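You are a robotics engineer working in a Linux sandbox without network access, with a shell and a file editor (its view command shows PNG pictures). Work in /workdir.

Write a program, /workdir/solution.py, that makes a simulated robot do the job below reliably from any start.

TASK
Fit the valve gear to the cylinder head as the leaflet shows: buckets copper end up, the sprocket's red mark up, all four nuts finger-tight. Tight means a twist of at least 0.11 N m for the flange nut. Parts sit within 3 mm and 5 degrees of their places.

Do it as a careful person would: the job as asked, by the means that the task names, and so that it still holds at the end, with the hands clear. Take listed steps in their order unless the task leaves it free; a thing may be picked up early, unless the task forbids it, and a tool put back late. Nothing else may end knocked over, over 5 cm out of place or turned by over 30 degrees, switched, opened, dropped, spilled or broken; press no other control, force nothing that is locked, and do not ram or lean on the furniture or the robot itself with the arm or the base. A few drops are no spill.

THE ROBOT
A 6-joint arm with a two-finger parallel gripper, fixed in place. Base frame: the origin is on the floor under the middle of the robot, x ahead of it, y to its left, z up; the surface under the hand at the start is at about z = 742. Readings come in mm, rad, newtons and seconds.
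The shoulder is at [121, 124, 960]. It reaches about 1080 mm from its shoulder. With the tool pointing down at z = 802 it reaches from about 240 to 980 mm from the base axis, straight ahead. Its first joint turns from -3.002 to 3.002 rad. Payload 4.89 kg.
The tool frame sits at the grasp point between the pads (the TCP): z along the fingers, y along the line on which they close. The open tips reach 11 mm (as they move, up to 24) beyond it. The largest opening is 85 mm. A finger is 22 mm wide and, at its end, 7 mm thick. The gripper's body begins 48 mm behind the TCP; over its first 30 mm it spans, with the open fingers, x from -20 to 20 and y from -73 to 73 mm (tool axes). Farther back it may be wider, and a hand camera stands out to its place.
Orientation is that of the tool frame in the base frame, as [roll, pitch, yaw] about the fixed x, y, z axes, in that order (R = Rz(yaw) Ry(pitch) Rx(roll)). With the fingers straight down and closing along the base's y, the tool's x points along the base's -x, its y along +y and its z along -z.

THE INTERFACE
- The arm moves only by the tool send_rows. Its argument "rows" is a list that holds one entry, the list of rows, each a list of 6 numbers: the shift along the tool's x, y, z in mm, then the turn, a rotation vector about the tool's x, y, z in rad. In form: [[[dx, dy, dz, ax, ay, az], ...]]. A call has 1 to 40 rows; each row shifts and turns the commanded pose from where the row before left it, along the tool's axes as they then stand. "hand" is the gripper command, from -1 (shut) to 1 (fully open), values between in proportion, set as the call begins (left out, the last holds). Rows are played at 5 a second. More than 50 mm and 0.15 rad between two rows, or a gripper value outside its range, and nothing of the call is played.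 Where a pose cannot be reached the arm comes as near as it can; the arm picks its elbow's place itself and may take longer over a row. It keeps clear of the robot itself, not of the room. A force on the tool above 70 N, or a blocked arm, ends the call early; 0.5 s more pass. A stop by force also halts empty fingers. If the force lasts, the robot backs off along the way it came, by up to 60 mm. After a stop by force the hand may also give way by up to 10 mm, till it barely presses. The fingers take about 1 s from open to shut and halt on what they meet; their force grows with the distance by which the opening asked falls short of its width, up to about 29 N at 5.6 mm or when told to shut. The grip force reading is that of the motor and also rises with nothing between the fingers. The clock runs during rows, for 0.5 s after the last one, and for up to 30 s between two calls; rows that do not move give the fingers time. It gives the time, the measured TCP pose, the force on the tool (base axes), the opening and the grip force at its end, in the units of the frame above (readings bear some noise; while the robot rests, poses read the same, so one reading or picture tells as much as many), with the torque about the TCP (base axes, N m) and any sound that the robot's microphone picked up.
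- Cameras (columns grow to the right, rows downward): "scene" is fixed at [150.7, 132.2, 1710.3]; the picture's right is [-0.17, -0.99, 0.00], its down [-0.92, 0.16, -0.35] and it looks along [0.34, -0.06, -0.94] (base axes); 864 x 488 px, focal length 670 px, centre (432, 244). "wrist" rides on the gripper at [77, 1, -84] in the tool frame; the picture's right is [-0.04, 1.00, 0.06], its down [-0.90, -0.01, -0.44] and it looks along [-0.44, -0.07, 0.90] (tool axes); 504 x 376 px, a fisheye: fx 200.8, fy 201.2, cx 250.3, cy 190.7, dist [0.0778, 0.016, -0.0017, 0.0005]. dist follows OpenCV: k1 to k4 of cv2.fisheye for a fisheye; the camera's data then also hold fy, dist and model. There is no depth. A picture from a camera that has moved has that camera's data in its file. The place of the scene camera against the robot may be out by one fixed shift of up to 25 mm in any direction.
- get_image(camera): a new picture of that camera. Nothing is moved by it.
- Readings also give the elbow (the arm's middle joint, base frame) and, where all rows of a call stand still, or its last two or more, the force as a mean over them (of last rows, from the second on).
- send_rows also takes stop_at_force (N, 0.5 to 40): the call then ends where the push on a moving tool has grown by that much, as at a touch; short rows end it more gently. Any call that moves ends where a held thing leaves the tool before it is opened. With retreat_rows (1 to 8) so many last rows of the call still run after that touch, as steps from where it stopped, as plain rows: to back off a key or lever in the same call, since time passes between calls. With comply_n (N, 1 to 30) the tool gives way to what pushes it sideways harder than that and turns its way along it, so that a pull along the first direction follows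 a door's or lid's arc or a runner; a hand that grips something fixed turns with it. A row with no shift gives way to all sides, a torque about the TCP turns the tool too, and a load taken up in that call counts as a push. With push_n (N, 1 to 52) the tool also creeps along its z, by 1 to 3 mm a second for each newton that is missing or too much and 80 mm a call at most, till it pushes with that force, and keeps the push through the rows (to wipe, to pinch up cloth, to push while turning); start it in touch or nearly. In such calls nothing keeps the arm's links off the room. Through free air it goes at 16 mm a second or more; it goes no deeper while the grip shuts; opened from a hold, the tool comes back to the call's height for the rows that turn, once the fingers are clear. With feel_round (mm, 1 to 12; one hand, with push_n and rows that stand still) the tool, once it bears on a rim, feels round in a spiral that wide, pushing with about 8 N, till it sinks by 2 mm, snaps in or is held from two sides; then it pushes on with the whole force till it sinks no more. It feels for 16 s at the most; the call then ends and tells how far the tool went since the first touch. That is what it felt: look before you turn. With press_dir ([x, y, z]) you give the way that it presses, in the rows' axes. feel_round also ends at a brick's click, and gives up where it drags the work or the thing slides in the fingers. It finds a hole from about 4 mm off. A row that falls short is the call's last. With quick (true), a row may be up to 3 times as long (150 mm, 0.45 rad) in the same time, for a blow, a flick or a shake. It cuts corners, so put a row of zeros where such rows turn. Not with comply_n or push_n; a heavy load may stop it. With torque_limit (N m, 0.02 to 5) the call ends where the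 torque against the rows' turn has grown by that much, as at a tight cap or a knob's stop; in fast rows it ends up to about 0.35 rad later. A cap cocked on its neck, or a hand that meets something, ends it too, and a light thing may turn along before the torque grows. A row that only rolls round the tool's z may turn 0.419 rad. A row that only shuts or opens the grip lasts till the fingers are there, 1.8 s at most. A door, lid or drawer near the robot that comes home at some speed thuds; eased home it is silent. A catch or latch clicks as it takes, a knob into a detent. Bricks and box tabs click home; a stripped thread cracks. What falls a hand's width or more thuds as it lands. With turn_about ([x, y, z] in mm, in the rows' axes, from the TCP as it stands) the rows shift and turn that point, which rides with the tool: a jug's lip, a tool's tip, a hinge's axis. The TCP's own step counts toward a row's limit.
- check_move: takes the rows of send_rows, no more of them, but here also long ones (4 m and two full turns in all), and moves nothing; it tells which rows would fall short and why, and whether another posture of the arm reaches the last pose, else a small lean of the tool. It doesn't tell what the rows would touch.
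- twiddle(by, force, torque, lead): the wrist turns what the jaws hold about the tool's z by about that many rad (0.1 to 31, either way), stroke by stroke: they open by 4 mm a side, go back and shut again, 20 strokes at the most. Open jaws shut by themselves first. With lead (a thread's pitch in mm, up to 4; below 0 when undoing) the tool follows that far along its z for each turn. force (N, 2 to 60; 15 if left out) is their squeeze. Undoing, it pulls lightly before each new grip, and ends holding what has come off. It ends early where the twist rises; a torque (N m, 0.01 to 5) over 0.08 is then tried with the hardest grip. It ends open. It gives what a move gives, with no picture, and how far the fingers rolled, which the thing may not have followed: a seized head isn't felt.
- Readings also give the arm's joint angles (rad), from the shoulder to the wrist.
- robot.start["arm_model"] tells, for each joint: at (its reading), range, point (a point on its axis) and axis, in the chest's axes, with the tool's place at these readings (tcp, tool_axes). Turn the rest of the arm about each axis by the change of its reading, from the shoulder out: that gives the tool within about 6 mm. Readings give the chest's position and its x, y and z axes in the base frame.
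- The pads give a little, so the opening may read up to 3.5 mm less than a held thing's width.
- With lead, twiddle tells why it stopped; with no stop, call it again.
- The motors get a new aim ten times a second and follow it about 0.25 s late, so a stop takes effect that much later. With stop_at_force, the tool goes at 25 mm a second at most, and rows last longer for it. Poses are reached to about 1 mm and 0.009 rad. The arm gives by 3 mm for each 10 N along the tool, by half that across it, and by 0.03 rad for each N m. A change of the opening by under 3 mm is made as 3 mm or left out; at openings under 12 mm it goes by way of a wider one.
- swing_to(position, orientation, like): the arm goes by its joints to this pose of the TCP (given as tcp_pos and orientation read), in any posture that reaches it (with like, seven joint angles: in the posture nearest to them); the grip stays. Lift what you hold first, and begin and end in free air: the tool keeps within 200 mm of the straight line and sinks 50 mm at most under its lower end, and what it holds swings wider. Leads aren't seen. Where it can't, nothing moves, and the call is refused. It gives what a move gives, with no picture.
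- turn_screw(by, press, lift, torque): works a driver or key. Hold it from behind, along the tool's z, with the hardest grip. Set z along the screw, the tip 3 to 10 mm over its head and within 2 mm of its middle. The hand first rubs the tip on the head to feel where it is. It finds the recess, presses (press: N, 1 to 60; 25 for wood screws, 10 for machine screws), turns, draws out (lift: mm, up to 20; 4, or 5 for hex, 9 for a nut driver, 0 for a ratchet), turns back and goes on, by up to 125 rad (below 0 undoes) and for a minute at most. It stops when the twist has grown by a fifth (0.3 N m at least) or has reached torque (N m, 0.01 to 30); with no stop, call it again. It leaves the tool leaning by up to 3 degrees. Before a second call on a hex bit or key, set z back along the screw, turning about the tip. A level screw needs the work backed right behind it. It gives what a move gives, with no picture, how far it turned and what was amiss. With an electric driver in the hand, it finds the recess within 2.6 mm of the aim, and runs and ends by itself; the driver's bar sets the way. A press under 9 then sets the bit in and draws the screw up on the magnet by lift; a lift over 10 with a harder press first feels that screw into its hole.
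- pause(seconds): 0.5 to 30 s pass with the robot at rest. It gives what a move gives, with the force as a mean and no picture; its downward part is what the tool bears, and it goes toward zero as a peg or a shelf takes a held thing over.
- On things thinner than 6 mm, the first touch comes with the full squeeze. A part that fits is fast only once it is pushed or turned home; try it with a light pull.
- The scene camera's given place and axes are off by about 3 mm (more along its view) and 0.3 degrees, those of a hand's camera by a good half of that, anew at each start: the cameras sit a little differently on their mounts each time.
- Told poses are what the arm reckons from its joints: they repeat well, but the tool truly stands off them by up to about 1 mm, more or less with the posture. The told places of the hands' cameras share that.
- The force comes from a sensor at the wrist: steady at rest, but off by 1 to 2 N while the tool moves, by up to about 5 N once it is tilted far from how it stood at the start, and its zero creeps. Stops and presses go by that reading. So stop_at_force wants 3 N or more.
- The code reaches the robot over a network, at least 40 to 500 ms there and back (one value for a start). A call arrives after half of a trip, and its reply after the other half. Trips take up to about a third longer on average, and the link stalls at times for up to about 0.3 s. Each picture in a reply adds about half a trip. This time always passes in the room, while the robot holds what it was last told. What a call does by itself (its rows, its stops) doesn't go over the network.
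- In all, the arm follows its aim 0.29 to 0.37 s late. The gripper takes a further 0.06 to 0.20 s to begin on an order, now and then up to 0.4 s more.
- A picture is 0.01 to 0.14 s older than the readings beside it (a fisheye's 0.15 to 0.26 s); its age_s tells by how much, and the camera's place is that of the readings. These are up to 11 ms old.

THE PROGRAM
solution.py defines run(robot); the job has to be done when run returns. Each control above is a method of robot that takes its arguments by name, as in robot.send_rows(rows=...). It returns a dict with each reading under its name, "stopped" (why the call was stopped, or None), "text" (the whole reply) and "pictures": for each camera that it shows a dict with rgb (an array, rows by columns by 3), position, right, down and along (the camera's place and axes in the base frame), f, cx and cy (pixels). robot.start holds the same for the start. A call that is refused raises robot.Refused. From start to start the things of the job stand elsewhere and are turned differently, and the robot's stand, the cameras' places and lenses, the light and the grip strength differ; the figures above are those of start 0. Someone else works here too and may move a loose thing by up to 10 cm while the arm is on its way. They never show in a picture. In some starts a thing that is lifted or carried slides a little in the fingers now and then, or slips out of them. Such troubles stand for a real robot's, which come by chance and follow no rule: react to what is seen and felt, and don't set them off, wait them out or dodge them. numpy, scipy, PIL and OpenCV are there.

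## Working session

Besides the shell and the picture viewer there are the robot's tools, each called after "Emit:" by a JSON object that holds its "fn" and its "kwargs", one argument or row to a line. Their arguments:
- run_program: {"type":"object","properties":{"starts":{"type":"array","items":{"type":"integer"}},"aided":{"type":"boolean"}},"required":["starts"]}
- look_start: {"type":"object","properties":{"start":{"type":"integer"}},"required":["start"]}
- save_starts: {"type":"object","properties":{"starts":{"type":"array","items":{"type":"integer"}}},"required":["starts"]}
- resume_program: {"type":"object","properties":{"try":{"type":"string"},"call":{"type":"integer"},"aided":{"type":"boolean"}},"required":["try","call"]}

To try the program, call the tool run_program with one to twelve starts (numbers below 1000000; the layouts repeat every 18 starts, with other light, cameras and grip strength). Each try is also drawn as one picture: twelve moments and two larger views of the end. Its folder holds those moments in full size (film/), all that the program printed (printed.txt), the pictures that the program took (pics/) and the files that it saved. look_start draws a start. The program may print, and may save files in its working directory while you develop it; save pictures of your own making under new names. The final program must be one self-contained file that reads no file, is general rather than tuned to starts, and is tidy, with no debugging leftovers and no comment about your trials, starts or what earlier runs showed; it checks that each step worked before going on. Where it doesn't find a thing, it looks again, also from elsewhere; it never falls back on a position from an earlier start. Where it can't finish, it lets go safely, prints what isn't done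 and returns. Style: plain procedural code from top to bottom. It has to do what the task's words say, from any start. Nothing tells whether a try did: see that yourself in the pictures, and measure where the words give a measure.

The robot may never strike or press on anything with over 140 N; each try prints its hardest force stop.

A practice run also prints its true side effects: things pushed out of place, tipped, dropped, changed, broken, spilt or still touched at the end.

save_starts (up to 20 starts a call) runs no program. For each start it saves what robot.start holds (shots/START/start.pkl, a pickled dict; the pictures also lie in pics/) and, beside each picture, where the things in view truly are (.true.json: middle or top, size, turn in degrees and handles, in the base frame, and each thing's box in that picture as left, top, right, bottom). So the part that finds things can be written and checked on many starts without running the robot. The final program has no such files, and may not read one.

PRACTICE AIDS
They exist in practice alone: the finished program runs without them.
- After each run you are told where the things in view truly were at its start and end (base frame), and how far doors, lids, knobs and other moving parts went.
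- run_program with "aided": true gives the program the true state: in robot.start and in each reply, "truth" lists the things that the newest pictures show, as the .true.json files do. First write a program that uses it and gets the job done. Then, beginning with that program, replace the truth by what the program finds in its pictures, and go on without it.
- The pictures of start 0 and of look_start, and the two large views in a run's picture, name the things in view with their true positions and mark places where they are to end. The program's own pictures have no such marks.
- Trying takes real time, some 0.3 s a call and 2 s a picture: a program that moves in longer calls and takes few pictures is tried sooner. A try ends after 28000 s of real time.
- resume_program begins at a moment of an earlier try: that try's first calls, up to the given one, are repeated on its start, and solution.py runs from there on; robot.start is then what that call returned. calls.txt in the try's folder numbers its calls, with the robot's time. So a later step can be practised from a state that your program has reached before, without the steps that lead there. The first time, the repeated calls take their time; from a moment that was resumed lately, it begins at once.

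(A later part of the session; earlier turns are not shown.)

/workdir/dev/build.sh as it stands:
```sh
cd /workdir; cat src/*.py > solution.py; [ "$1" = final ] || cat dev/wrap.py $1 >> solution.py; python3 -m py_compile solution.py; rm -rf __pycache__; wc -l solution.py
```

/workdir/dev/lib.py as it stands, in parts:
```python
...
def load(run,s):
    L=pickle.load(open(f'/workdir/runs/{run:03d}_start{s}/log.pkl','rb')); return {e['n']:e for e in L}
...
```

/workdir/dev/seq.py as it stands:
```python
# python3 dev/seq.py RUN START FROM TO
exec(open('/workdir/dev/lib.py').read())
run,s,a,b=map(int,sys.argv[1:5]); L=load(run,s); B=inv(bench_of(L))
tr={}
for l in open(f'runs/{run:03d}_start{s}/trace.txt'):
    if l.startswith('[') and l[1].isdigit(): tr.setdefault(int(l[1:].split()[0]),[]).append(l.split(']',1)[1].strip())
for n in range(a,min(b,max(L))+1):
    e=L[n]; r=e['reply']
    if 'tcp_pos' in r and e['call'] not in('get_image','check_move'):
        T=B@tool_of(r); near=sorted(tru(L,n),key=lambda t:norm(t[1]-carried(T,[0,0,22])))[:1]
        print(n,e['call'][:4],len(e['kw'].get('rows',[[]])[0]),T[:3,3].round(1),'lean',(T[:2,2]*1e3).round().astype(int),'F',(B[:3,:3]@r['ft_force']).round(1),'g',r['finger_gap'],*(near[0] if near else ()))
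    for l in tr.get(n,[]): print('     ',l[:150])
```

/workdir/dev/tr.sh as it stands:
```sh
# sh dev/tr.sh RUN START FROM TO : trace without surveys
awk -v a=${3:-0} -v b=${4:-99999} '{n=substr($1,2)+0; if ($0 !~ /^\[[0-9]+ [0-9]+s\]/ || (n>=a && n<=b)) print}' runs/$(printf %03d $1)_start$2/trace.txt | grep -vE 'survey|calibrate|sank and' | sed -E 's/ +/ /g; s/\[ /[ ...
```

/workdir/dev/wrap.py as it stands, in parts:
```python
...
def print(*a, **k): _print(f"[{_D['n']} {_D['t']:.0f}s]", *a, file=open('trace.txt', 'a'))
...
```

```bash
cd /workdir && sh dev/build.sh && cat dev/wrap.py dev/sum.sh && tail -30 solution.py
```

```text
1504 solution.py


# ======== development wrapper
import pickle as _pk, time as _time, traceback as _tb
np.set_printoptions(precision=2, suppress=True, linewidth=200)
_L = []; _D = {'t': 0, 'n': 0}; _print = print
def print(*a, **k): _print(f"[{_D['n']} {_D['t']:.0f}s]", *a, file=open('trace.txt', 'a'))
class _Proxy:
    def __init__(s, r): s._r = r; s.start = r.start; s.Refused = r.Refused
    def __getattr__(s, n):
        def f(**kw):
            r = getattr(s._r, n)(**kw); _D['n'] += 1; _D['t'] = r.get('t', _D['t']); j = _D.get('job')
            e = dict(call=n, n=_D['n'], kw=kw, reply={k: v for k, v in r.items() if k != 'pictures'})
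            if r.get('pictures') and j:
                e['pics'] = {c: dict(p, rgb=cv2.imencode('.png', p['rgb'])[1]) for c, p in r['pictures'].items()}
                e['job'] = dict({k: v for k, v in vars(j).items() if k not in ('robot', 'things', 'first_views')}, things=[dict(vars(t)) for t in j.things])
            if r.get('stopped') and 'as was asked' not in r['stopped']: print('   stop:', n, r['stopped'][:70], 'F', r.get('ft_force'), 'gap', r.get('finger_gap'))
            _L.append(e); return r
        return f
def _spy(name, show):
    g = globals().get(name)
    if g is None: return
    def f(*a, **k):
        if a and isinstance(a[0], SimpleNamespace) and hasattr(a[0], 'robot'): _D['job'] = a[0]
        r = g(*a, **k); m = show(r, *a)
        if m: print('  ', name, m)
        return r
    globals()[name] = f
def _ps(p): return f"{p[:3, 3].round(1)} {Rotation.from_matrix(p[:3, :3]).as_euler('xyz', degrees=True).round(1)}"
_spy('note', lambda *a: None)
_spy('calibrate', lambda r, j: f"{_ps(j.bench)} fix {_ps(j.camera_fix)} gains {j.gains}")
_spy('survey', lambda r, j, *a: ' | '.join(f"{t.kind} {t.pose[:3, 3].round()} {t.pose[2, 2]:.1f} {t.score:.2f}" for t in j.things if t.loose or t.kind in ('holder', 'cradle')))
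_spy('examine', lambda r, j, k, p: f"{k} {p[:3, 3].round()} -> " + (f"{_ps(r[0].pose)} {r[0].score:.2f}" if r else 'nothing'))
_spy('plan', lambda r, j, t, *a: f"{t.kind} direct {r[1]} cost {r[0].cost:.0f} w {r[0].width} take {posture(j, r[0].pose @ r[0].grip).round(1)} give {posture(j, r[0].goal @ r[0].grip).round(1)} room {room(obstacles(j, t), r[0].pose @ r[0].grip, r[0].width + SPARE):.1f}")
_spy('pick', lambda r, j, t, w: f"{t.kind} at {w.pose[:3, 3].round(1)} held {r[:3, 3]} gap {j.gap}")
_spy('held_now', lambda r, j, k, h: f"{k} d {(r - h)[:3, 3]} turn {np.degrees(turn_of(r @ inv(h))).round(1)}")
_run = run
def run(robot):
    import warnings; warnings.simplefilter('ignore')
    try: _run(_Proxy(robot))
    except Exception: print('CRASH', _tb.format_exc())
    print('END cpu', round(_time.process_time()))
    _pk.dump(_L, open('log.pkl', 'wb'))
def _truth(j, kind, p):
    names = {'tappet bucket': 'bucket', 'oil pipe': 'pipe', 'camshaft': 'camshaft', 'bearing cap': 'cap', 'flange nut': 'nut'}
    tr = [(carried(inv(j.bench), t['centre']).round(1), t['tilt']) for t in _L[-1]['reply'].get('truth') or [] if names.get(t['name']) == kind]
    return ' TRUE %s %s' % min(tr, key=lambda t: norm(t[0] - p[:3, 3])) if tr else ''
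_spy('examine', lambda r, j, k, p: r and _truth(j, k, r[0].pose))
_spy('time_camshaft', lambda r, j, t: _truth(j, 'camshaft', t.pose))
# sh dev/sum.sh RUN : one short block a start
for d in runs/$(printf %03d $1)_start*; do s=${d##*start}; printf "== $s: "; sh dev/tr.sh $1 $s | grep -E 'Trying|Stopped|CRASH|Error|fitted\.|direct False|timing|time_cam|could not' | sed -E 's/Trying again: //; s/stopped in row [0-9]+: the held thing left.*/DROP/; s/ take .* room/ room/; s/ direct False cost//; s/timing \[.*\]/roll/; s/time_camshaft TRUE \[.*\]/true/; s/The valve gear is //; s/ the / /g' | tr '\n' ' ' | cut -c1-${2:-900}; echo; done
def _spy(name, show):
    g = globals().get(name)
    if g is None: return
    def f(*a, **k):
        if a and isinstance(a[0], SimpleNamespace) and hasattr(a[0], 'robot'): _D['job'] = a[0]
        r = g(*a, **k); m = show(r, *a)
        if m: print('  ', name, m)
        return r
    globals()[name] = f
def _ps(p): return f"{p[:3, 3].round(1)} {Rotation.from_matrix(p[:3, :3]).as_euler('xyz', degrees=True).round(1)}"
_spy('note', lambda *a: None)
_spy('calibrate', lambda r, j: f"{_ps(j.bench)} fix {_ps(j.camera_fix)} gains {j.gains}")
_spy('survey', lambda r, j, *a: ' | '.join(f"{t.kind} {t.pose[:3, 3].round()} {t.pose[2, 2]:.1f} {t.score:.2f}" for t in j.things if t.loose or t.kind in ('holder', 'cradle')))
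_spy('examine', lambda r, j, k, p: f"{k} {p[:3, 3].round()} -> " + (f"{_ps(r[0].pose)} {r[0].score:.2f}" if r else 'nothing'))
_spy('plan', lambda r, j, t, *a: f"{t.kind} direct {r[1]} cost {r[0].cost:.0f} w {r[0].width} take {posture(j, r[0].pose @ r[0].grip).round(1)} give {posture(j, r[0].goal @ r[0].grip).round(1)} room {room(obstacles(j, t), r[0].pose @ r[0].grip, r[0].width + SPARE):.1f}")
_spy('pick', lambda r, j, t, w: f"{t.kind} at {w.pose[:3, 3].round(1)} held {r[:3, 3]} gap {j.gap}")
_spy('held_now', lambda r, j, k, h: f"{k} d {(r - h)[:3, 3]} turn {np.degrees(turn_of(r @ inv(h))).round(1)}")
_run = run
def run(robot):
    import warnings; warnings.simplefilter('ignore')
    try: _run(_Proxy(robot))
    except Exception: print('CRASH', _tb.format_exc())
    print('END cpu', round(_time.process_time()))
    _pk.dump(_L, open('log.pkl', 'wb'))
def _truth(j, kind, p):
    names = {'tappet bucket': 'bucket', 'oil pipe': 'pipe', 'camshaft': 'camshaft', 'bearing cap': 'cap', 'flange nut': 'nut'}
    tr = [(carried(inv(j.bench), t['centre']).round(1), t['tilt']) for t in _L[-1]['reply'].get('truth') or [] if names.get(t['name']) == kind]
    return ' TRUE %s %s' % min(tr, key=lambda t: norm(t[0] - p[:3, 3])) if tr else ''
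_spy('examine', lambda r, j, k, p: r and _truth(j, k, r[0].pose))
_spy('time_camshaft', lambda r, j, t: _truth(j, 'camshaft', t.pose))
```

Emit:
{"fn": "run_program", "kwargs": {
  "starts": [122,123,124,125,126,127,128,129,130,131,132,133]
}}

```text
start 122: the program ran to its end; ended at 1560 s after 375 calls; force stops 0; side effects: none; picture: runs/023_start122/film.png
truly, at the start (base frame, mm): tappet bucket middle [466.0, -191.0, 748.0], turned -120.0 degrees; tappet bucket middle [223.0, -539.0, 748.0], turned 115.0 degrees; tappet bucket middle [528.0, -286.0, 748.0], turned -162.0 degrees; tappet bucket middle [452.0, -467.0, 748.0], turned -132.0 degrees; camshaft middle [211.0, -308.0, 753.0], turned 49.0 degrees; bearing cap middle [342.0, -588.0, 743.0], turned -10.0 degrees; bearing cap middle [189.0, -506.0, 743.0], turned -36.0 degrees; oil pipe middle [401.0, -201.0, 767.0], turned -136.0 degrees; flange nut middle [46.0, -513.0, 741.0], turned -60.0 degrees; flange nut middle [124.0, -423.0, 741.0], turned -145.0 degrees; flange nut middle [175.0, -593.0, 741.0], turned 52.0 degrees; flange nut middle [82.0, -483.0, 741.0], turned -115.0 degrees; scrap tray middle [40.0, -718.0, 749.0], turned -121.0 degrees; filter cover middle [-98.0, -627.0, 769.0], turned -126.0 degrees; sealing collar middle [-138.0, -733.0, 739.0], turned -132.0 degrees; filter leaflet middle [111.0, -985.0, 867.0], turned -129.0 degrees
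truly, at the end (base frame, mm): tappet bucket middle [408.0, -395.0, 782.0], turned 106.0 degrees; camshaft middle [346.0, -455.0, 808.0], turned -136.0 degrees; bearing cap middle [390.0, -412.0, 817.0], turned 44.0 degrees; bearing cap middle [319.0, -481.0, 817.0], turned 43.0 degrees; oil pipe middle [385.0, -479.0, 801.0], turned -137.0 degrees; flange nut middle [374.0, -395.0, 833.0], turned -5.0 degrees; flange nut middle [302.0, -465.0, 833.0], turned -76.0 degrees; flange nut middle [407.0, -430.0, 833.0], turned 89.0 degrees; flange nut middle [335.0, -499.0, 833.0], turned -72.0 degrees; valve gear leaflet middle [572.0, -603.0, 867.0], turned -139.0 degrees

start 123: the program ran to its end; ended at 1383 s after 342 calls; force stops 0; side effects: none; picture: runs/023_start123/film.png
truly, at the start (base frame, mm): tappet bucket middle [587.0, -355.0, 750.0], turned -109.0 degrees; tappet bucket middle [531.0, -180.0, 750.0], turned -137.0 degrees; tappet bucket middle [706.0, -264.0, 750.0], turned -48.0 degrees; tappet bucket middle [629.0, -416.0, 750.0], turned -31.0 degrees; camshaft middle [354.0, -358.0, 770.0], turned -132.0 degrees; bearing cap middle [295.0, -545.0, 745.0], turned 25.0 degrees; bearing cap middle [407.0, -810.0, 745.0], turned 90.0 degrees; oil pipe middle [488.0, -222.0, 769.0], turned -132.0 degrees; flange nut middle [152.0, -518.0, 743.0], turned 158.0 degrees; flange nut middle [377.0, -428.0, 743.0], turned 86.0 degrees; flange nut middle [147.0, -575.0, 743.0], turned -158.0 degrees; flange nut middle [234.0, -523.0, 743.0], turned -156.0 degrees; large blue gear middle [676.0, 19.0, 743.0], turned -140.0 degrees; large red gear middle [652.0, -90.0, 743.0], turned 171.0 degrees; chain sprocket middle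 [739.0, -129.0, 744.0], turned -100.0 degrees; large yellow gear middle [611.0, -213.0, 743.0], turned -85.0 degrees
truly, at the end (base frame, mm): tappet bucket middle [510.0, -416.0, 784.0], turned 162.0 degrees; tappet bucket middle [410.0, -528.0, 784.0], turned 61.0 degrees; tappet bucket middle [444.0, -490.0, 784.0], turned -153.0 degrees; tappet bucket middle [477.0, -453.0, 784.0], turned -121.0 degrees; camshaft middle [453.0, -480.0, 810.0], turned -132.0 degrees; bearing cap middle [494.0, -434.0, 819.0], turned 48.0 degrees; bearing cap middle [428.0, -509.0, 819.0], turned 49.0 degrees; oil pipe middle [493.0, -501.0, 803.0], turned -131.0 degrees; flange nut middle [445.0, -525.0, 835.0], turned -145.0 degrees; flange nut middle [476.0, -418.0, 835.0], turned 81.0 degrees; flange nut middle [512.0, -450.0, 835.0], turned -112.0 degrees; flange nut middle [409.0, -493.0, 835.0], turned -134.0 degrees; valve gear leaflet middle [635.0, -633.0, 869.0], turned -127.0 degrees

start 124: the program ran to its end; ended at 1540 s after 423 calls; force stops 0; side effects: none; picture: runs/023_start124/film.png
truly, at the start (base frame, mm): tappet bucket middle [614.0, -199.0, 754.0], turned -65.0 degrees; tappet bucket middle [435.0, -152.0, 754.0], turned 46.0 degrees; tappet bucket middle [567.0, -56.0, 754.0], turned -53.0 degrees; tappet bucket middle [557.0, -225.0, 754.0], turned -171.0 degrees; camshaft middle [262.0, -222.0, 760.0], turned 35.0 degrees; bearing cap middle [301.0, -484.0, 750.0], turned 49.0 degrees; bearing cap middle [415.0, -643.0, 750.0], turned -170.0 degrees; oil pipe middle [473.0, -93.0, 774.0], turned -131.0 degrees; flange nut middle [441.0, -238.0, 748.0], turned -74.0 degrees; flange nut middle [526.0, -379.0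, 748.0], turned 119.0 degrees; flange nut middle [337.0, -436.0, 748.0], turned -66.0 degrees; flange nut middle [234.0, -451.0, 748.0], turned -159.0 degrees; valve gear leaflet middle [626.0, -486.0, 874.0], turned -131.0 degrees; large yellow gear middle [627.0, -91.0, 748.0], turned -79.0 degrees
truly, at the end (base frame, mm): tappet bucket middle [496.0, -286.0, 788.0], turned -168.0 degrees; tappet bucket middle [431.0, -361.0, 788.0], turned 101.0 degrees; camshaft middle [439.0, -351.0, 815.0], turned -131.0 degrees; bearing cap middle [480.0, -305.0, 824.0], turned 48.0 degrees; bearing cap middle [413.0, -379.0, 824.0], turned 49.0 degrees; oil pipe middle [480.0, -371.0, 808.0], turned 49.0 degrees; flange nut middle [432.0, -395.0, 840.0], turned -84.0 degrees; flange nut middle [462.0, -288.0, 840.0], turned 102.0 degrees; flange nut middle [396.0, -364.0, 840.0], turned -138.0 degrees; flange nut middle [498.0, -320.0, 840.0], turned -133.0 degrees; valve gear leaflet middle [629.0, -486.0, 874.0], turned -131.0 degrees; scrap tray middle [200.0, -558.0, 756.0], turned -128.0 degrees

start 125: the program ran to its end; ended at 1399 s after 309 calls; force stops 0; side effects: none; picture: runs/023_start125/film.png
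truly, at the start (base frame, mm): tappet bucket middle [522.0, -190.0, 749.0], turned -129.0 degrees; tappet bucket middle [509.0, -299.0, 749.0], turned -109.0 degrees; tappet bucket middle [629.0, -242.0, 749.0], turned -161.0 degrees; tappet bucket middle [653.0, -295.0, 749.0], turned 63.0 degrees; camshaft middle [338.0, -327.0, 770.0], turned -132.0 degrees; bearing cap middle [296.0, -582.0, 745.0], turned 36.0 degrees; bearing cap middle [215.0, -516.0, 745.0], turned -156.0 degrees; oil pipe middle [473.0, -191.0, 769.0], turned -132.0 degrees; flange nut middle [512.0, -523.0, 743.0], turned -37.0 degrees; flange nut middle [222.0, -615.0, 743.0], turned -96.0 degrees; flange nut middle [443.0, -604.0, 743.0], turned -60.0 degrees; flange nut middle [388.0, -633.0, 743.0], turned -97.0 degrees; filter cover middle [47.0, -690.0, 771.0], turned -164.0 degrees; scrap tray middle [208.0, -716.0, 751.0], turned -113.0 degrees; sealing collar middle [-105.0, -737.0, 740.0], turned -100.0 degrees
truly, at the end (base frame, mm): tappet bucket middle [495.0, -384.0, 783.0], turned 106.0 degrees; tappet bucket middle [461.0, -422.0, 783.0], turned -30.0 degrees; camshaft middle [437.0, -449.0, 810.0], turned -132.0 degrees; bearing cap middle [478.0, -403.0, 819.0], turned 48.0 degrees; bearing cap middle [411.0, -477.0, 819.0], turned -132.0 degrees; oil pipe middle [478.0, -469.0, 803.0], turned 48.0 degrees; flange nut middle [460.0, -387.0, 835.0], turned 19.0 degrees; flange nut middle [496.0, -419.0, 835.0], turned -26.0 degrees; flange nut middle [393.0, -461.0, 835.0], turned -17.0 degrees; flange nut middle [429.0, -493.0, 835.0], turned -86.0 degrees; valve gear leaflet middle [636.0, -616.0, 869.0], turned -137.0 degrees; scrap tray middle [208.0, -716.0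, 751.0], turned -113.0 degrees

start 126: the program ran to its end; ended at 1407 s after 363 calls; force stops 0; side effects: none; picture: runs/023_start126/film.png
truly, at the start (base frame, mm): tappet bucket middle [509.0, 284.0, 750.0], turned -87.0 degrees; tappet bucket middle [339.0, 176.0, 750.0], turned 149.0 degrees; tappet bucket middle [642.0, 319.0, 750.0], turned 133.0 degrees; tappet bucket middle [405.0, 224.0, 750.0], turned -165.0 degrees; camshaft middle [260.0, 168.0, 755.0], turned -79.0 degrees; bearing cap middle [342.0, -166.0, 745.0], turned 178.0 degrees; bearing cap middle [533.0, -149.0, 745.0], turned -120.0 degrees; oil pipe middle [337.0, 257.0, 769.0], turned -84.0 degrees; flange nut middle [464.0, -211.0, 743.0], turned -178.0 degrees; flange nut middle [382.0, 32.0, 743.0], turned 95.0 degrees; flange nut middle [519.0, -83.0, 743.0], turned 90.0 degrees; flange nut middle [360.0, -50.0, 743.0], turned 104.0 degrees; large red gear middle [313.0, 448.0, 743.0], turned -143.0 degrees; large yellow gear middle [428.0, 395.0, 743.0], turned -53.0 degrees; chain sprocket middle [439.0, 507.0, 744.0], turned -59.0 degrees; large blue gear middle [370.0, 553.0, 743.0], turned -82.0 degrees
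truly, at the end (base frame, mm): tappet bucket middle [494.0, 142.0, 784.0], turned 170.0 degrees; camshaft middle [502.0, 55.0, 810.0], turned -84.0 degrees; bearing cap middle [497.0, 117.0, 819.0], turned -84.0 degrees; bearing cap middle [506.0, 17.0, 819.0], turned -84.0 degrees; oil pipe middle [545.0, 72.0, 803.0], turned 96.0 degrees; flange nut middle [520.0, 119.0, 835.0], turned -157.0 degrees; flange nut middle [530.0, 20.0, 835.0], turned 82.0 degrees; flange nut middle [482.0, 15.0, 835.0], turned 29.0 degrees; flange nut middle [472.0, 115.0, 835.0], turned 152.0 degrees; valve gear leaflet middle [758.0, 54.0, 869.0], turned -100.0 degrees

start 127: the program ran to its end; ended at 1352 s after 344 calls; force stops 0; side effects: none; picture: runs/023_start127/film.png
truly, at the start (base frame, mm): tappet bucket middle [573.0, -349.0, 751.0], turned -143.0 degrees; tappet bucket middle [335.0, -184.0, 751.0], turned 130.0 degrees; tappet bucket middle [655.0, -289.0, 751.0], turned 137.0 degrees; tappet bucket middle [593.0, -218.0, 751.0], turned -132.0 degrees; camshaft middle [341.0, -291.0, 771.0], turned -136.0 degrees; bearing cap middle [209.0, -469.0, 746.0], turned 27.0 degrees; bearing cap middle [308.0, -656.0, 746.0], turned -43.0 degrees; oil pipe middle [485.0, -165.0, 770.0], turned -136.0 degrees; flange nut middle [341.0, -374.0, 744.0], turned 170.0 degrees; flange nut middle [305.0, -558.0, 744.0], turned -131.0 degrees; flange nut middle [181.0, -393.0, 744.0], turned -137.0 degrees; flange nut middle [473.0, -502.0, 744.0], turned -151.0 degrees; filter cover middle [-48.0, -620.0, 772.0], turned -177.0 degrees; scrap tray middle [173.0, -622.0, 752.0], turned -130.0 degrees; sealing collar middle [-42.0, -725.0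, 742.0], turned -139.0 degrees; clogged cartridge middle [-125.0, -779.0, 767.0], turned -106.0 degrees
truly, at the end (base frame, mm): tappet bucket middle [457.0, -394.0, 785.0], turned -159.0 degrees; tappet bucket middle [385.0, -464.0, 785.0], turned 56.0 degrees; tappet bucket middle [421.0, -429.0, 785.0], turned 34.0 degrees; tappet bucket middle [493.0, -359.0, 785.0], turned 122.0 degrees; camshaft middle [431.0, -419.0, 811.0], turned -136.0 degrees; bearing cap middle [403.0, -446.0, 820.0], turned 45.0 degrees; bearing cap middle [474.0, -376.0, 820.0], turned 44.0 degrees; oil pipe middle [470.0, -443.0, 804.0], turned 44.0 degrees; flange nut middle [386.0, -429.0, 836.0], turned 157.0 degrees; flange nut middle [492.0, -394.0, 836.0], turned -90.0 degrees; flange nut middle [420.0, -464.0, 836.0], turned -93.0 degrees; flange nut middle [458.0, -360.0, 836.0], turned 8.0 degrees; valve gear leaflet middle [646.0, -552.0, 870.0], turned -132.0 degrees; scrap tray middle [173.0, -622.0, 752.0], turned -130.0 degrees

start 128: the program ran to its end; ended at 1423 s after 344 calls; force stops 0; side effects: none; picture: runs/023_start128/film.png
truly, at the start (base frame, mm): tappet bucket middle [485.0, -223.0, 750.0], turned 45.0 degrees; tappet bucket middle [399.0, -334.0, 750.0], turned -99.0 degrees; tappet bucket middle [628.0, -433.0, 750.0], turned -95.0 degrees; tappet bucket middle [514.0, -376.0, 750.0], turned -119.0 degrees; camshaft middle [180.0, -456.0, 755.0], turned 57.0 degrees; bearing cap middle [450.0, -617.0, 746.0], turned 147.0 degrees; bearing cap middle [139.0, -600.0, 746.0], turned 104.0 degrees; oil pipe middle [439.0, -274.0, 770.0], turned -142.0 degrees; flange nut middle [140.0, -654.0, 744.0], turned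 -75.0 degrees; flange nut middle [165.0, -689.0, 744.0], turned 116.0 degrees; flange nut middle [249.0, -595.0, 744.0], turned 0.0 degrees; flange nut middle [265.0, -687.0, 744.0], turned -104.0 degrees; large yellow gear middle [619.0, -300.0, 744.0], turned -173.0 degrees; large red gear middle [567.0, -111.0, 744.0], turned -119.0 degrees; pillar nut middle [697.0, -350.0, 744.0], turned -163.0 degrees; chain sprocket middle [698.0, -250.0, 744.0], turned -94.0 degrees
truly, at the end (base frame, mm): tappet bucket middle [309.0, -561.0, 784.0], turned -154.0 degrees; camshaft middle [358.0, -522.0, 810.0], turned -142.0 degrees; bearing cap middle [407.0, -484.0, 820.0], turned -141.0 degrees; bearing cap middle [329.0, -546.0, 820.0], turned -143.0 degrees; oil pipe middle [394.0, -549.0, 804.0], turned -142.0 degrees; flange nut middle [422.0, -503.0, 836.0], turned -30.0 degrees; flange nut middle [314.0, -526.0, 836.0], turned -170.0 degrees; flange nut middle [343.0, -564.0, 836.0], turned -91.0 degrees; flange nut middle [392.0, -465.0, 836.0], turned -83.0 degrees; valve gear leaflet middle [546.0, -735.0, 869.0], turned -132.0 degrees; scrap tray middle [92.0, -740.0, 752.0], turned -141.0 degrees

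start 129: the program ran to its end; ended at 1830 s after 551 calls; force stops 0; side effects: none; picture: runs/023_start129/film.png
truly, at the start (base frame, mm): tappet bucket middle [466.0, -115.0, 752.0], turned -116.0 degrees; tappet bucket middle [351.0, -239.0, 752.0], turned -73.0 degrees; tappet bucket middle [568.0, -366.0, 752.0], turned 44.0 degrees; tappet bucket middle [520.0, -319.0, 752.0], turned 145.0 degrees; camshaft middle [192.0, -294.0, 760.0], turned -154.0 degrees; bearing cap middle [236.0, -490.0, 748.0], turned -119.0 degrees; bearing cap middle [167.0, -596.0, 748.0], turned -3.0 degrees; oil pipe middle [414.0, -165.0, 772.0], turned -138.0 degrees; flange nut middle [257.0, -388.0, 746.0], turned 82.0 degrees; flange nut middle [395.0, -496.0, 746.0], turned 151.0 degrees; flange nut middle [85.0, -488.0, 746.0], turned -157.0 degrees; flange nut middle [270.0, -603.0, 746.0], turned -172.0 degrees; large red gear middle [544.0, -63.0, 746.0], turned -139.0 degrees; large yellow gear middle [615.0, -164.0, 746.0], turned -113.0 degrees; pillar nut middle [673.0, -204.0, 746.0], turned -96.0 degrees; chain sprocket middle [679.0, -113.0, 746.0], turned -162.0 degrees
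truly, at the end (base frame, mm): camshaft middle [352.0, -417.0, 812.0], turned -138.0 degrees; bearing cap middle [323.0, -444.0, 822.0], turned -138.0 degrees; bearing cap middle [397.0, -377.0, 822.0], turned 43.0 degrees; oil pipe middle [390.0, -443.0, 806.0], turned 42.0 degrees; flange nut middle [307.0, -426.0, 838.0], turned 70.0 degrees; flange nut middle [339.0, -462.0, 838.0], turned 87.0 degrees; flange nut middle [413.0, -394.0, 838.0], turned -111.0 degrees; flange nut middle [381.0, -359.0, 838.0], turned -147.0 degrees; valve gear leaflet middle [495.0, -618.0, 871.0], turned -143.0 degrees

start 130: the program ran to its end; ended at 1364 s after 378 calls; force stops 0; side effects: none; picture: runs/023_start130/film.png
truly, at the start (base frame, mm): tappet bucket middle [680.0, -273.0, 761.0], turned -174.0 degrees; tappet bucket middle [380.0, -365.0, 761.0], turned -113.0 degrees; tappet bucket middle [556.0, -197.0, 761.0], turned -159.0 degrees; tappet bucket middle [493.0, -212.0, 761.0], turned -146.0 degrees; camshaft middle [399.0, -251.0, 782.0], turned -128.0 degrees; bearing cap middle [652.0, -376.0, 757.0], turned -16.0 degrees; bearing cap middle [393.0, -499.0, 757.0], turned 74.0 degrees; oil pipe middle [525.0, -106.0, 781.0], turned -128.0 degrees; flange nut middle [335.0, -386.0, 755.0], turned 36.0 degrees; flange nut middle [491.0, -255.0, 755.0], turned 62.0 degrees; flange nut middle [293.0, -382.0, 755.0], turned 32.0 degrees; flange nut middle [559.0, -432.0, 755.0], turned -36.0 degrees; filter cover middle [100.0, -684.0, 783.0], turned -78.0 degrees; sealing collar middle [47.0, -747.0, 752.0], turned -81.0 degrees; scrap tray middle [326.0, -663.0, 763.0], turned -119.0 degrees; clogged cartridge middle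 [-34.0, -786.0, 778.0], turned -89.0 degrees
truly, at the end (base frame, mm): tappet bucket middle [497.0, -376.0, 795.0], turned 87.0 degrees; tappet bucket middle [528.0, -337.0, 795.0], turned 175.0 degrees; tappet bucket middle [560.0, -298.0, 795.0], turned 96.0 degrees; tappet bucket middle [467.0, -416.0, 795.0], turned 131.0 degrees; camshaft middle [506.0, -366.0, 822.0], turned -128.0 degrees; bearing cap middle [544.0, -317.0, 831.0], turned 52.0 degrees; bearing cap middle [482.0, -396.0, 831.0], turned 52.0 degrees; oil pipe middle [548.0, -384.0, 815.0], turned 52.0 degrees; flange nut middle [563.0, -332.0, 847.0], turned 21.0 degrees; flange nut middle [463.0, -381.0, 847.0], turned 46.0 degrees; flange nut middle [501.0, -411.0, 847.0], turned 64.0 degrees; flange nut middle [525.0, -303.0, 847.0], turned 107.0 degrees; valve gear leaflet middle [700.0, -530.0, 881.0], turned -129.0 degrees; scrap tray middle [326.0, -663.0, 763.0], turned -119.0 degrees

start 131: the program ran to its end; ended at 1337 s after 329 calls; force stops 0; side effects: none; picture: runs/023_start131/film.png
truly, at the start (base frame, mm): tappet bucket middle [637.0, -282.0, 745.0], turned -50.0 degrees; tappet bucket middle [407.0, -423.0, 745.0], turned 19.0 degrees; tappet bucket middle [766.0, -258.0, 745.0], turned 178.0 degrees; tappet bucket middle [677.0, -448.0, 745.0], turned 156.0 degrees; camshaft middle [410.0, -324.0, 765.0], turned -128.0 degrees; bearing cap middle [363.0, -547.0, 740.0], turned 38.0 degrees; bearing cap middle [555.0, -569.0, 740.0], turned 27.0 degrees; oil pipe middle [537.0, -181.0, 764.0], turned -128.0 degrees; flange nut middle [330.0, -500.0, 738.0], turned 89.0 degrees; flange nut middle [405.0, -522.0, 738.0], turned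 -49.0 degrees; flange nut middle [495.0, -298.0, 738.0], turned -121.0 degrees; flange nut middle [316.0, -419.0, 738.0], turned -61.0 degrees; filter cover middle [116.0, -651.0, 766.0], turned -87.0 degrees
truly, at the end (base frame, mm): tappet bucket middle [570.0, -372.0, 779.0], turned -138.0 degrees; tappet bucket middle [477.0, -490.0, 779.0], turned -73.0 degrees; tappet bucket middle [508.0, -451.0, 779.0], turned 71.0 degrees; tappet bucket middle [539.0, -412.0, 779.0], turned 82.0 degrees; camshaft middle [516.0, -440.0, 805.0], turned -128.0 degrees; bearing cap middle [493.0, -471.0, 814.0], turned 52.0 degrees; bearing cap middle [555.0, -393.0, 814.0], turned 52.0 degrees; oil pipe middle [558.0, -458.0, 798.0], turned 52.0 degrees; flange nut middle [511.0, -485.0, 830.0], turned 98.0 degrees; flange nut middle [573.0, -407.0, 830.0], turned -143.0 degrees; flange nut middle [473.0, -456.0, 830.0], turned -115.0 degrees; flange nut middle [536.0, -377.0, 830.0], turned -36.0 degrees; valve gear leaflet middle [729.0, -617.0, 864.0], turned -121.0 degrees; scrap tray middle [293.0, -693.0, 746.0], turned -151.0 degrees

start 132: the program ran to its end; ended at 1931 s after 615 calls; force stops 0; side effects: none; picture: runs/023_start132/film.png
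truly, at the start (base frame, mm): tappet bucket middle [78.0, 602.0, 763.0], turned -82.0 degrees; tappet bucket middle [144.0, 412.0, 763.0], turned 90.0 degrees; tappet bucket middle [161.0, 668.0, 763.0], turned -119.0 degrees; tappet bucket middle [64.0, 555.0, 763.0], turned 76.0 degrees; camshaft middle [137.0, 348.0, 783.0], turned -42.0 degrees; bearing cap middle [258.0, 229.0, 758.0], turned 37.0 degrees; bearing cap middle [383.0, 213.0, 758.0], turned -104.0 degrees; oil pipe middle [1.0, 483.0, 782.0], turned -42.0 degrees; flange nut middle [259.0, 146.0, 756.0], turned -78.0 degrees; flange nut middle [234.0, 359.0, 756.0], turned 56.0 degrees; flange nut middle [350.0, 519.0, 756.0], turned 81.0 degrees; flange nut middle [403.0, 352.0, 756.0], turned -36.0 degrees; valve gear leaflet middle [465.0, 587.0, 882.0], turned -44.0 degrees; scrap tray middle [499.0, 259.0, 764.0], turned 18.0 degrees; large yellow gear middle [-32.0, 663.0, 756.0], turned -56.0 degrees
truly, at the end (base frame, mm): tappet bucket middle [194.0, 505.0, 797.0], turned -26.0 degrees; tappet bucket middle [306.0, 405.0, 797.0], turned -9.0 degrees; tappet bucket middle [268.0, 439.0, 797.0], turned -48.0 degrees; tappet bucket middle [231.0, 472.0, 797.0], turned 134.0 degrees; camshaft middle [259.0, 447.0, 823.0], turned -42.0 degrees; bearing cap middle [213.0, 488.0, 832.0], turned 138.0 degrees; bearing cap middle [287.0, 422.0, 832.0], turned -42.0 degrees; oil pipe middle [279.0, 488.0, 816.0], turned -42.0 degrees; flange nut middle [303.0, 440.0, 848.0], turned -54.0 degrees; flange nut middle [271.0, 404.0, 848.0], turned 59.0 degrees; flange nut middle [197.0, 471.0, 848.0], turned 77.0 degrees; flange nut middle [229.0, 506.0, 848.0], turned -18.0 degrees; valve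 gear leaflet middle [465.0, 587.0, 882.0], turned -44.0 degrees; scrap tray middle [499.0, 259.0, 764.0], turned 18.0 degrees

start 133: the program ran to its end; ended at 1381 s after 372 calls; force stops 0; side effects: none; picture: runs/023_start133/film.png
truly, at the start (base frame, mm): tappet bucket middle [484.0, -74.0, 760.0], turned 111.0 degrees; tappet bucket middle [660.0, -209.0, 760.0], turned 174.0 degrees; tappet bucket middle [597.0, -132.0, 760.0], turned 173.0 degrees; tappet bucket middle [705.0, -179.0, 760.0], turned -118.0 degrees; camshaft middle [426.0, -203.0, 781.0], turned -132.0 degrees; bearing cap middle [411.0, -488.0, 756.0], turned 176.0 degrees; bearing cap middle [254.0, -389.0, 756.0], turned -33.0 degrees; oil pipe middle [561.0, -67.0, 780.0], turned -132.0 degrees; flange nut middle [315.0, -280.0, 754.0], turned -71.0 degrees; flange nut middle [442.0, -274.0, 754.0], turned -115.0 degrees; flange nut middle [341.0, -324.0, 754.0], turned -124.0 degrees; flange nut middle [650.0, -323.0, 754.0], turned 57.0 degrees; large red gear middle [657.0, 123.0, 754.0], turned -94.0 degrees; large blue gear middle [722.0, 167.0, 754.0], turned -77.0 degrees; large yellow gear middle [697.0, -6.0, 754.0], turned -82.0 degrees; chain sprocket middle [806.0, 8.0, 754.0], turned -158.0 degrees
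truly, at the end (base frame, mm): tappet bucket middle [516.0, -334.0, 794.0], turned 18.0 degrees; tappet bucket middle [582.0, -260.0, 794.0], turned -121.0 degrees; tappet bucket middle [549.0, -297.0, 794.0], turned 65.0 degrees; camshaft middle [525.0, -325.0, 820.0], turned -132.0 degrees; bearing cap middle [499.0, -354.0, 830.0], turned -132.0 degrees; bearing cap middle [566.0, -279.0, 830.0], turned 49.0 degrees; oil pipe middle [565.0, -345.0, 814.0], turned 48.0 degrees; flange nut middle [584.0, -295.0, 846.0], turned -56.0 degrees; flange nut middle [548.0, -263.0, 846.0], turned -140.0 degrees; flange nut middle [481.0, -337.0, 846.0], turned -99.0 degrees; flange nut middle [517.0, -369.0, 846.0], turned 60.0 degrees; valve gear leaflet middle [739.0, -440.0, 879.0], turned -135.0 degrees; scrap tray middle [303.0, -572.0, 762.0], turned -131.0 degrees
```

```bash
cd /workdir && sh dev/sum.sh 23 700; for d in runs/023_start*; do printf "${d##*start}: "; grep -h 'press' $d/trace.txt | awk '{printf "%s%s ", substr($4,1,1), $5}'; echo; done; cp -r src src_023
```

```text
== 122: [147] fingers met something beside camshaft [203] roll 8.2 0.74 [213] roll 0.5 0.75 [362] roll 0.3 0.72 [374] fitted. 

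== 123: [169] roll -1.0 0.73 [319] roll -1.9 0.76 [329] roll -0.5 0.75 [341] fitted. 

== 124: [149] DROP [203] roll -16.8 0.8 [213] roll -0.4 0.8 [233] plan cap 6 w 66 room 6.1 [357] plan nut 16 w 15 room 3.8 [410] roll 0.0 0.79 [422] fitted. 

== 125: [157] roll 0.6 0.71 [296] roll 0.6 0.7 [308] fitted. 

== 126: [204] roll 15.7 0.72 [214] roll -0.1 0.72 [350] roll 0.4 0.73 [362] fitted. 

== 127: [173] roll -2.0 0.74 [183] roll 0.7 0.72 [331] roll 0.5 0.74 [343] fitted. 

== 128: [173] roll 16.1 0.76 [183] roll -0.4 0.75 [331] roll -0.9 0.76 [343] fitted. 

== 129: [141] DROP [214] roll 11.3 0.82 [224] roll -0.4 0.8 [244] plan cap 7 w 66 room 7.6 [305] DROP [411] plan nut 156 w 15 room 13.3 [442] plan nut 65 w 15 room 20.0 [476] plan nut -15 w 15 room 20.0 [538] roll 0.1 0.8 [550] fitted. 

== 130: [90] DROP [216] roll -0.3 0.76 [365] roll -0.6 0.79 [377] fitted. 

== 131: [168] roll 2.0 0.76 [178] roll 0.1 0.76 [316] roll 0.6 0.78 [328] fitted. 

== 132: [171] roll -0.1 0.66 [264] plan nut 6 w 15 room 20.0 [274] jaws do not hold nut as they should [430] no nut is to be seen [508] no nut is to be seen [602] roll -0.7 0.72 [614] fitted. 

== 133: [69] bucket is not where it was [212] roll 0.2 0.73 [359] roll -0.6 0.75 [371] fitted. 

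122: b0.0 b0.3 b0.5 b0.6 p0.0 c-0.2 c0.2 n-0.6 n-0.2 n0.1 n0.2 
123: b0.4 b0.0 b0.2 b0.0 p-0.4 c-0.2 c-0.5 n-0.1 n-0.7 n-0.4 n-0.4 
124: b0.4 b0.2 b0.4 b0.5 p-0.0 c-0.2 c0.1 n-0.2 n-0.0 n-0.1 n0.2 
125: b0.3 b0.6 b0.5 b0.5 p-0.1 c-0.2 c-0.1 n0.0 n-0.1 n0.1 n0.2 
126: b0.6 b0.6 b0.3 b0.3 p0.1 c0.1 c0.2 n-0.1 n-0.1 n-0.1 n-0.0 
127: b0.4 b0.7 b0.7 b0.4 p-0.5 c0.0 c-0.2 n0.1 n-0.0 n0.4 n-0.2 
128: b0.5 b0.5 b0.3 b0.4 p0.0 c0.2 c-0.0 n0.0 n0.0 n-0.1 n0.0 
129: b0.4 b0.3 b0.3 b0.5 p0.4 c0.1 c0.0 n-0.2 n0.1 n-0.3 n-0.0 
130: b0.4 b0.2 b0.5 b0.5 p-0.1 c-0.1 c-0.0 n-0.3 n0.1 n-0.0 n-0.0 
131: b0.4 b0.5 b0.6 b0.7 p0.2 c-0.1 c0.2 n-0.2 n-0.1 n-0.0 n0.2 
132: b0.6 b0.7 b0.6 b0.3 p0.1 c0.1 c0.2 n0.2 n0.2 n-0.0 n0.1 
133: b0.6 b0.5 b0.5 b0.5 p0.0 c0.0 c0.0 n-0.1 n-0.1 n-0.0 n0.0 
```

View /workdir/runs/023_start132/film.png

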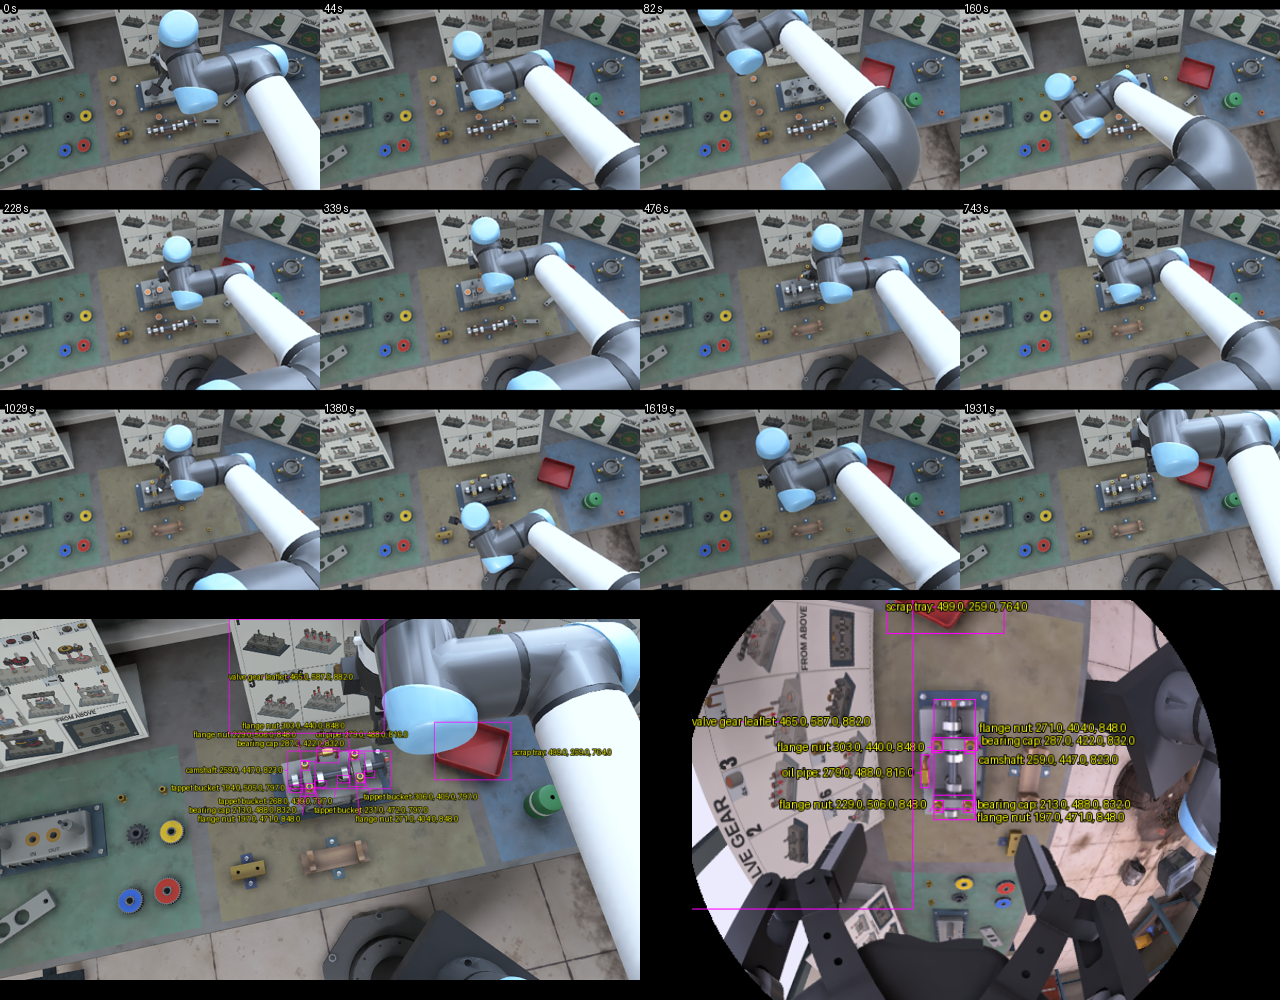

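```bash
cd /workdir && sh dev/tr.sh 23 132 255 600 | grep -v -E 'held_now|press' | cut -c1-260 | head -70; echo; sh dev/tr.sh 23 122 135 200 | cut -c1-300; python3 dev/seq.py 23 122 138 150 | cut -c1-200
```

```text
[256] stop: twiddle the twist at the wrist rose to the torque asked for F [0.0, -0.6, -2.1] gap 20.5
[264] plan nut direct False cost 6 w 15 take [217.7 -219.1 -24.4 -0.3 0.3 -0.8] give [236 -134 -24.4 -0.3 0.3 -0.8] room 20.0
[274] Trying again: the jaws do not hold the nut as they should
[299] examine nut [139 -193 -45] -> nothing
[304] examine nut [136 -194 -45] -> nothing
[316] examine nut [-71 -161 -45] -> nothing
[328] examine nut [31 22 17] -> nothing
[340] examine nut [-53 22 17] -> nothing
[352] examine nut [466 244 -45] -> nothing
[353] plan nut direct True cost 4 w 13.8 take [52.1 -82.5 -23.4 0 0 -0] give [50 -24 75.5 0 0 0] room 9.6
[363] pick nut at [52 -82.9 -45] held [-0.04 -0.14 20.49] gap 14.8
[373] stop: twiddle the twist at the wrist rose to the torque asked for F [-0.4, -0.2, -1.6] gap 20.5
[401] examine nut [139 -192 -45] -> nothing
[406] examine nut [136 -191 -45] -> nothing
[418] examine nut [-71 -158 -45] -> nothing
[430] examine nut [31 22 17] -> nothing
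[430] Trying again: no nut is to be seen
[455] examine nut [139 -192 -45] -> nothing
[460] examine nut [136 -191 -45] -> nothing
[472] examine nut [-71 -161 -45] -> nothing
[484] examine nut [31 22 17] -> nothing
[496] examine nut [-53 22 17] -> nothing
[508] examine nut [463 244 -45] -> nothing
[508] Trying again: no nut is to be seen
[570] examine nut [139 -193 -45] -> [138.6 -192.8 -45.1] [-0.8 1 0] 0.95
[571] plan nut direct True cost 54 w 13.8 take [138.9 -192.5 -23.6 0 0 -0.5] give [50 24 75.5 0 0 0] room 20.0
[583] pick nut at [138.5 -193 -45.2] held [0.31 -0.21 22.25] gap 13.3
[593] stop: twiddle the twist at the wrist rose to the torque asked for F [0.3, 0.6, -1.9] gap 20.5

[138] press pipe 0.0
[139] plan camshaft direct True cost 270 w 14.6 take [13.9 -198.9 -16.7 0 0.1 -1.5] give [5 0 39 0 0 1.6] room -1.6
[147] Trying again: the fingers met something beside the camshaft
[179] examine camshaft [18 -199 -34] -> [17.3 -198.5 -34.1] [11.3 -4.4 -174.7] 0.80
[180] plan camshaft direct True cost 305 w 14.6 take [13.6 -198.8 -16.7 0 0.1 1.7] give [5 0 39 0 0 -1.6] room -1.7
[191] pick camshaft at [17.4 -198.8 -33.9] held [5.23 -0.08 17.51] gap 14.9
[193] held_now camshaft d [-0.32 0.12 -0.17] turn [0 0 -0]
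138 send 4 [ -0.2  44.2 104.9] lean [ 1 -2] F [-0.1  0.2 -0.4] g 0.0
      press pipe 0.0
      plan camshaft direct True cost 270 w 14.6 take [  13.9 -198.9  -16.7   -0.     0.1   -1.5] give [ 5.  -0.  39.  -0.   0.   1.6] room -1.6
140 send 9 [  17.1 -199.   104.8] lean [-77  -5] F [-0.3  0.6  0.1] g 22.8
142 send 20 [  16.5 -197.1   18.5] lean [-71 -35] F [-0.1  0.4  0.2] g 22.8
144 send 4 [  14.3 -197.9    8.7] lean [-67 -34] F [-0.4  0.3  0.2] g 22.8
145 send 1 [  15.2 -197.1    8.9] lean [-66 -34] F [-0.6  0.4  0.5] g 22.8
146 send 18 [  15.2 -197.3    0.6] lean [-67 -32] F [-0.3 -0.   1.1] g 22.8
147 send 24 [  15.3 -197.2    0.7] lean [-67 -32] F [-0.2 -0.1  0.7] g 22.8
      Trying again: the fingers met something beside the camshaft
148 send 1 [  15.1 -197.3    0.7] lean [-66 -34] F [-0.4 -0.9  0.4] g 30.7
149 send 7 [  17.2 -196.6   36.6] lean [-67 -32] F [-0.8 -0.1 -0.4] g 30.7
150 send 16 [ 40.1 -80.1 147.2] lean [1 2] F [-0.3  0.1  0.3] g 84.7
```

```bash
cd /workdir && cat dev/mp.py | head -30; python3 dev/mp.py "23 122 141 17 -199 -34 130" "23 122 143 17 -199 -34 90" "23 122 172 17 -199 -34 130" "23 122 190 17 -199 -34 130" "23 132 266 217 -219 -45 70" "23 132 268 217 -219 -45 60"; python3 dev/seq.py 23 132 290 306 | cut -c1-200; python3 - <<'E'
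import pickle
L=pickle.load(open('runs/023_start132/log.pkl','rb'))
for e in L[292:305]:
    if e['call']=='check_move': print(e['n'], e['reply']['text'][:250])
E
```

```text
# python3 dev/mp.py "RUN START N x y z half" ... : one crop each
exec(open('/workdir/dev/lib.py').read())
ims=[];LL={}
for a in sys.argv[1:]:
    run,s,n,x,y,z,h=map(int,a.split())
    if (run,s) not in LL: LL[run,s]=load(run,s)
    e=[e for e in LL[run,s].values() if 'pics' in e and e['n']<=n][-1]
    im=crop(jv(e)[1],(x,y,z),h,330); cv2.putText(im,f"{s}:{e['n']}",(5,20),0,.6,(0,255,255),2); ims.append(im)
c=min(4,len(ims)); ims+=[ims[0]*0]*(-len(ims)%c)
cv2.imwrite('v/a.png',np.vstack([np.hstack(ims[i:i+c]) for i in range(0,len(ims),c)]))
291 send 8 [-230.    90.   146.5] lean [ 2 -1] F [ 0.4  0.1 -1.8] g 85.3
293 send 6 [-229.2  -70.2  146.3] lean [0 4] F [ 0.4  0.8 -1.7] g 85.3
      examine nut [ 139. -193.  -45.] -> nothing
      examine nut [ 136. -194.  -45.] -> nothing
306 send 25 [ -72.2 -161.5    9.4] lean [ 2 -1] F [-0.1 -0.2 -1.7] g 85.3
295 would fall short: row 5, 6, 7 (row 5: the arm would meet the robot's body; short by 39.0 mm and 0.192 rad; another posture of the arm reaches the last pose)
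296 would fall short: row 4, 5, 6 (row 4: the arm would meet the robot's body; short by 20.0 mm and 0.017 rad; another posture of the arm reaches the last pose)
297 would fall short: row 4, 5, 6 (row 4: the arm would meet the robot's body; short by 19.0 mm and 0.052 rad; another posture of the arm reaches the last pose)
298 would fall short: row 6, 7, 8, 9 (row 6: the arm would meet the robot's body; short by 6.0 mm and 0.035 rad; another posture of the arm reaches the last pose)
299 would fall short: row 4, 5, 6 (row 4: the arm would meet the robot's body; short by 20.0 mm and 0.017 rad; another posture of the arm reaches the last pose)
300 would fall short: row 5, 6, 7 (row 5: the arm would meet the robot's body; short by 39.0 mm and 0.192 rad; another posture of the arm reaches the last pose)
301 would fall short: row 4, 5, 6 (row 4: the arm would meet the robot's body; short by 20.0 mm and 0.017 rad; another posture of the arm reaches the last pose)
302 would fall short: row 4, 5, 6 (row 4: the arm would meet the robot's body; short by 20.0 mm and 0.07 rad; another posture of the arm reaches the last pose)
303 would fall short: row 6, 7, 8, 9 (row 6: the arm would meet the robot's body; short by 6.0 mm and 0.035 rad; another posture of the arm reaches the last pose)
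304 would fall short: row 4, 5, 6 (row 4: the arm would meet the robot's body; short by 20.0 mm and 0.017 rad; another posture of the arm reaches the last pose)
305 every row is in reach
```

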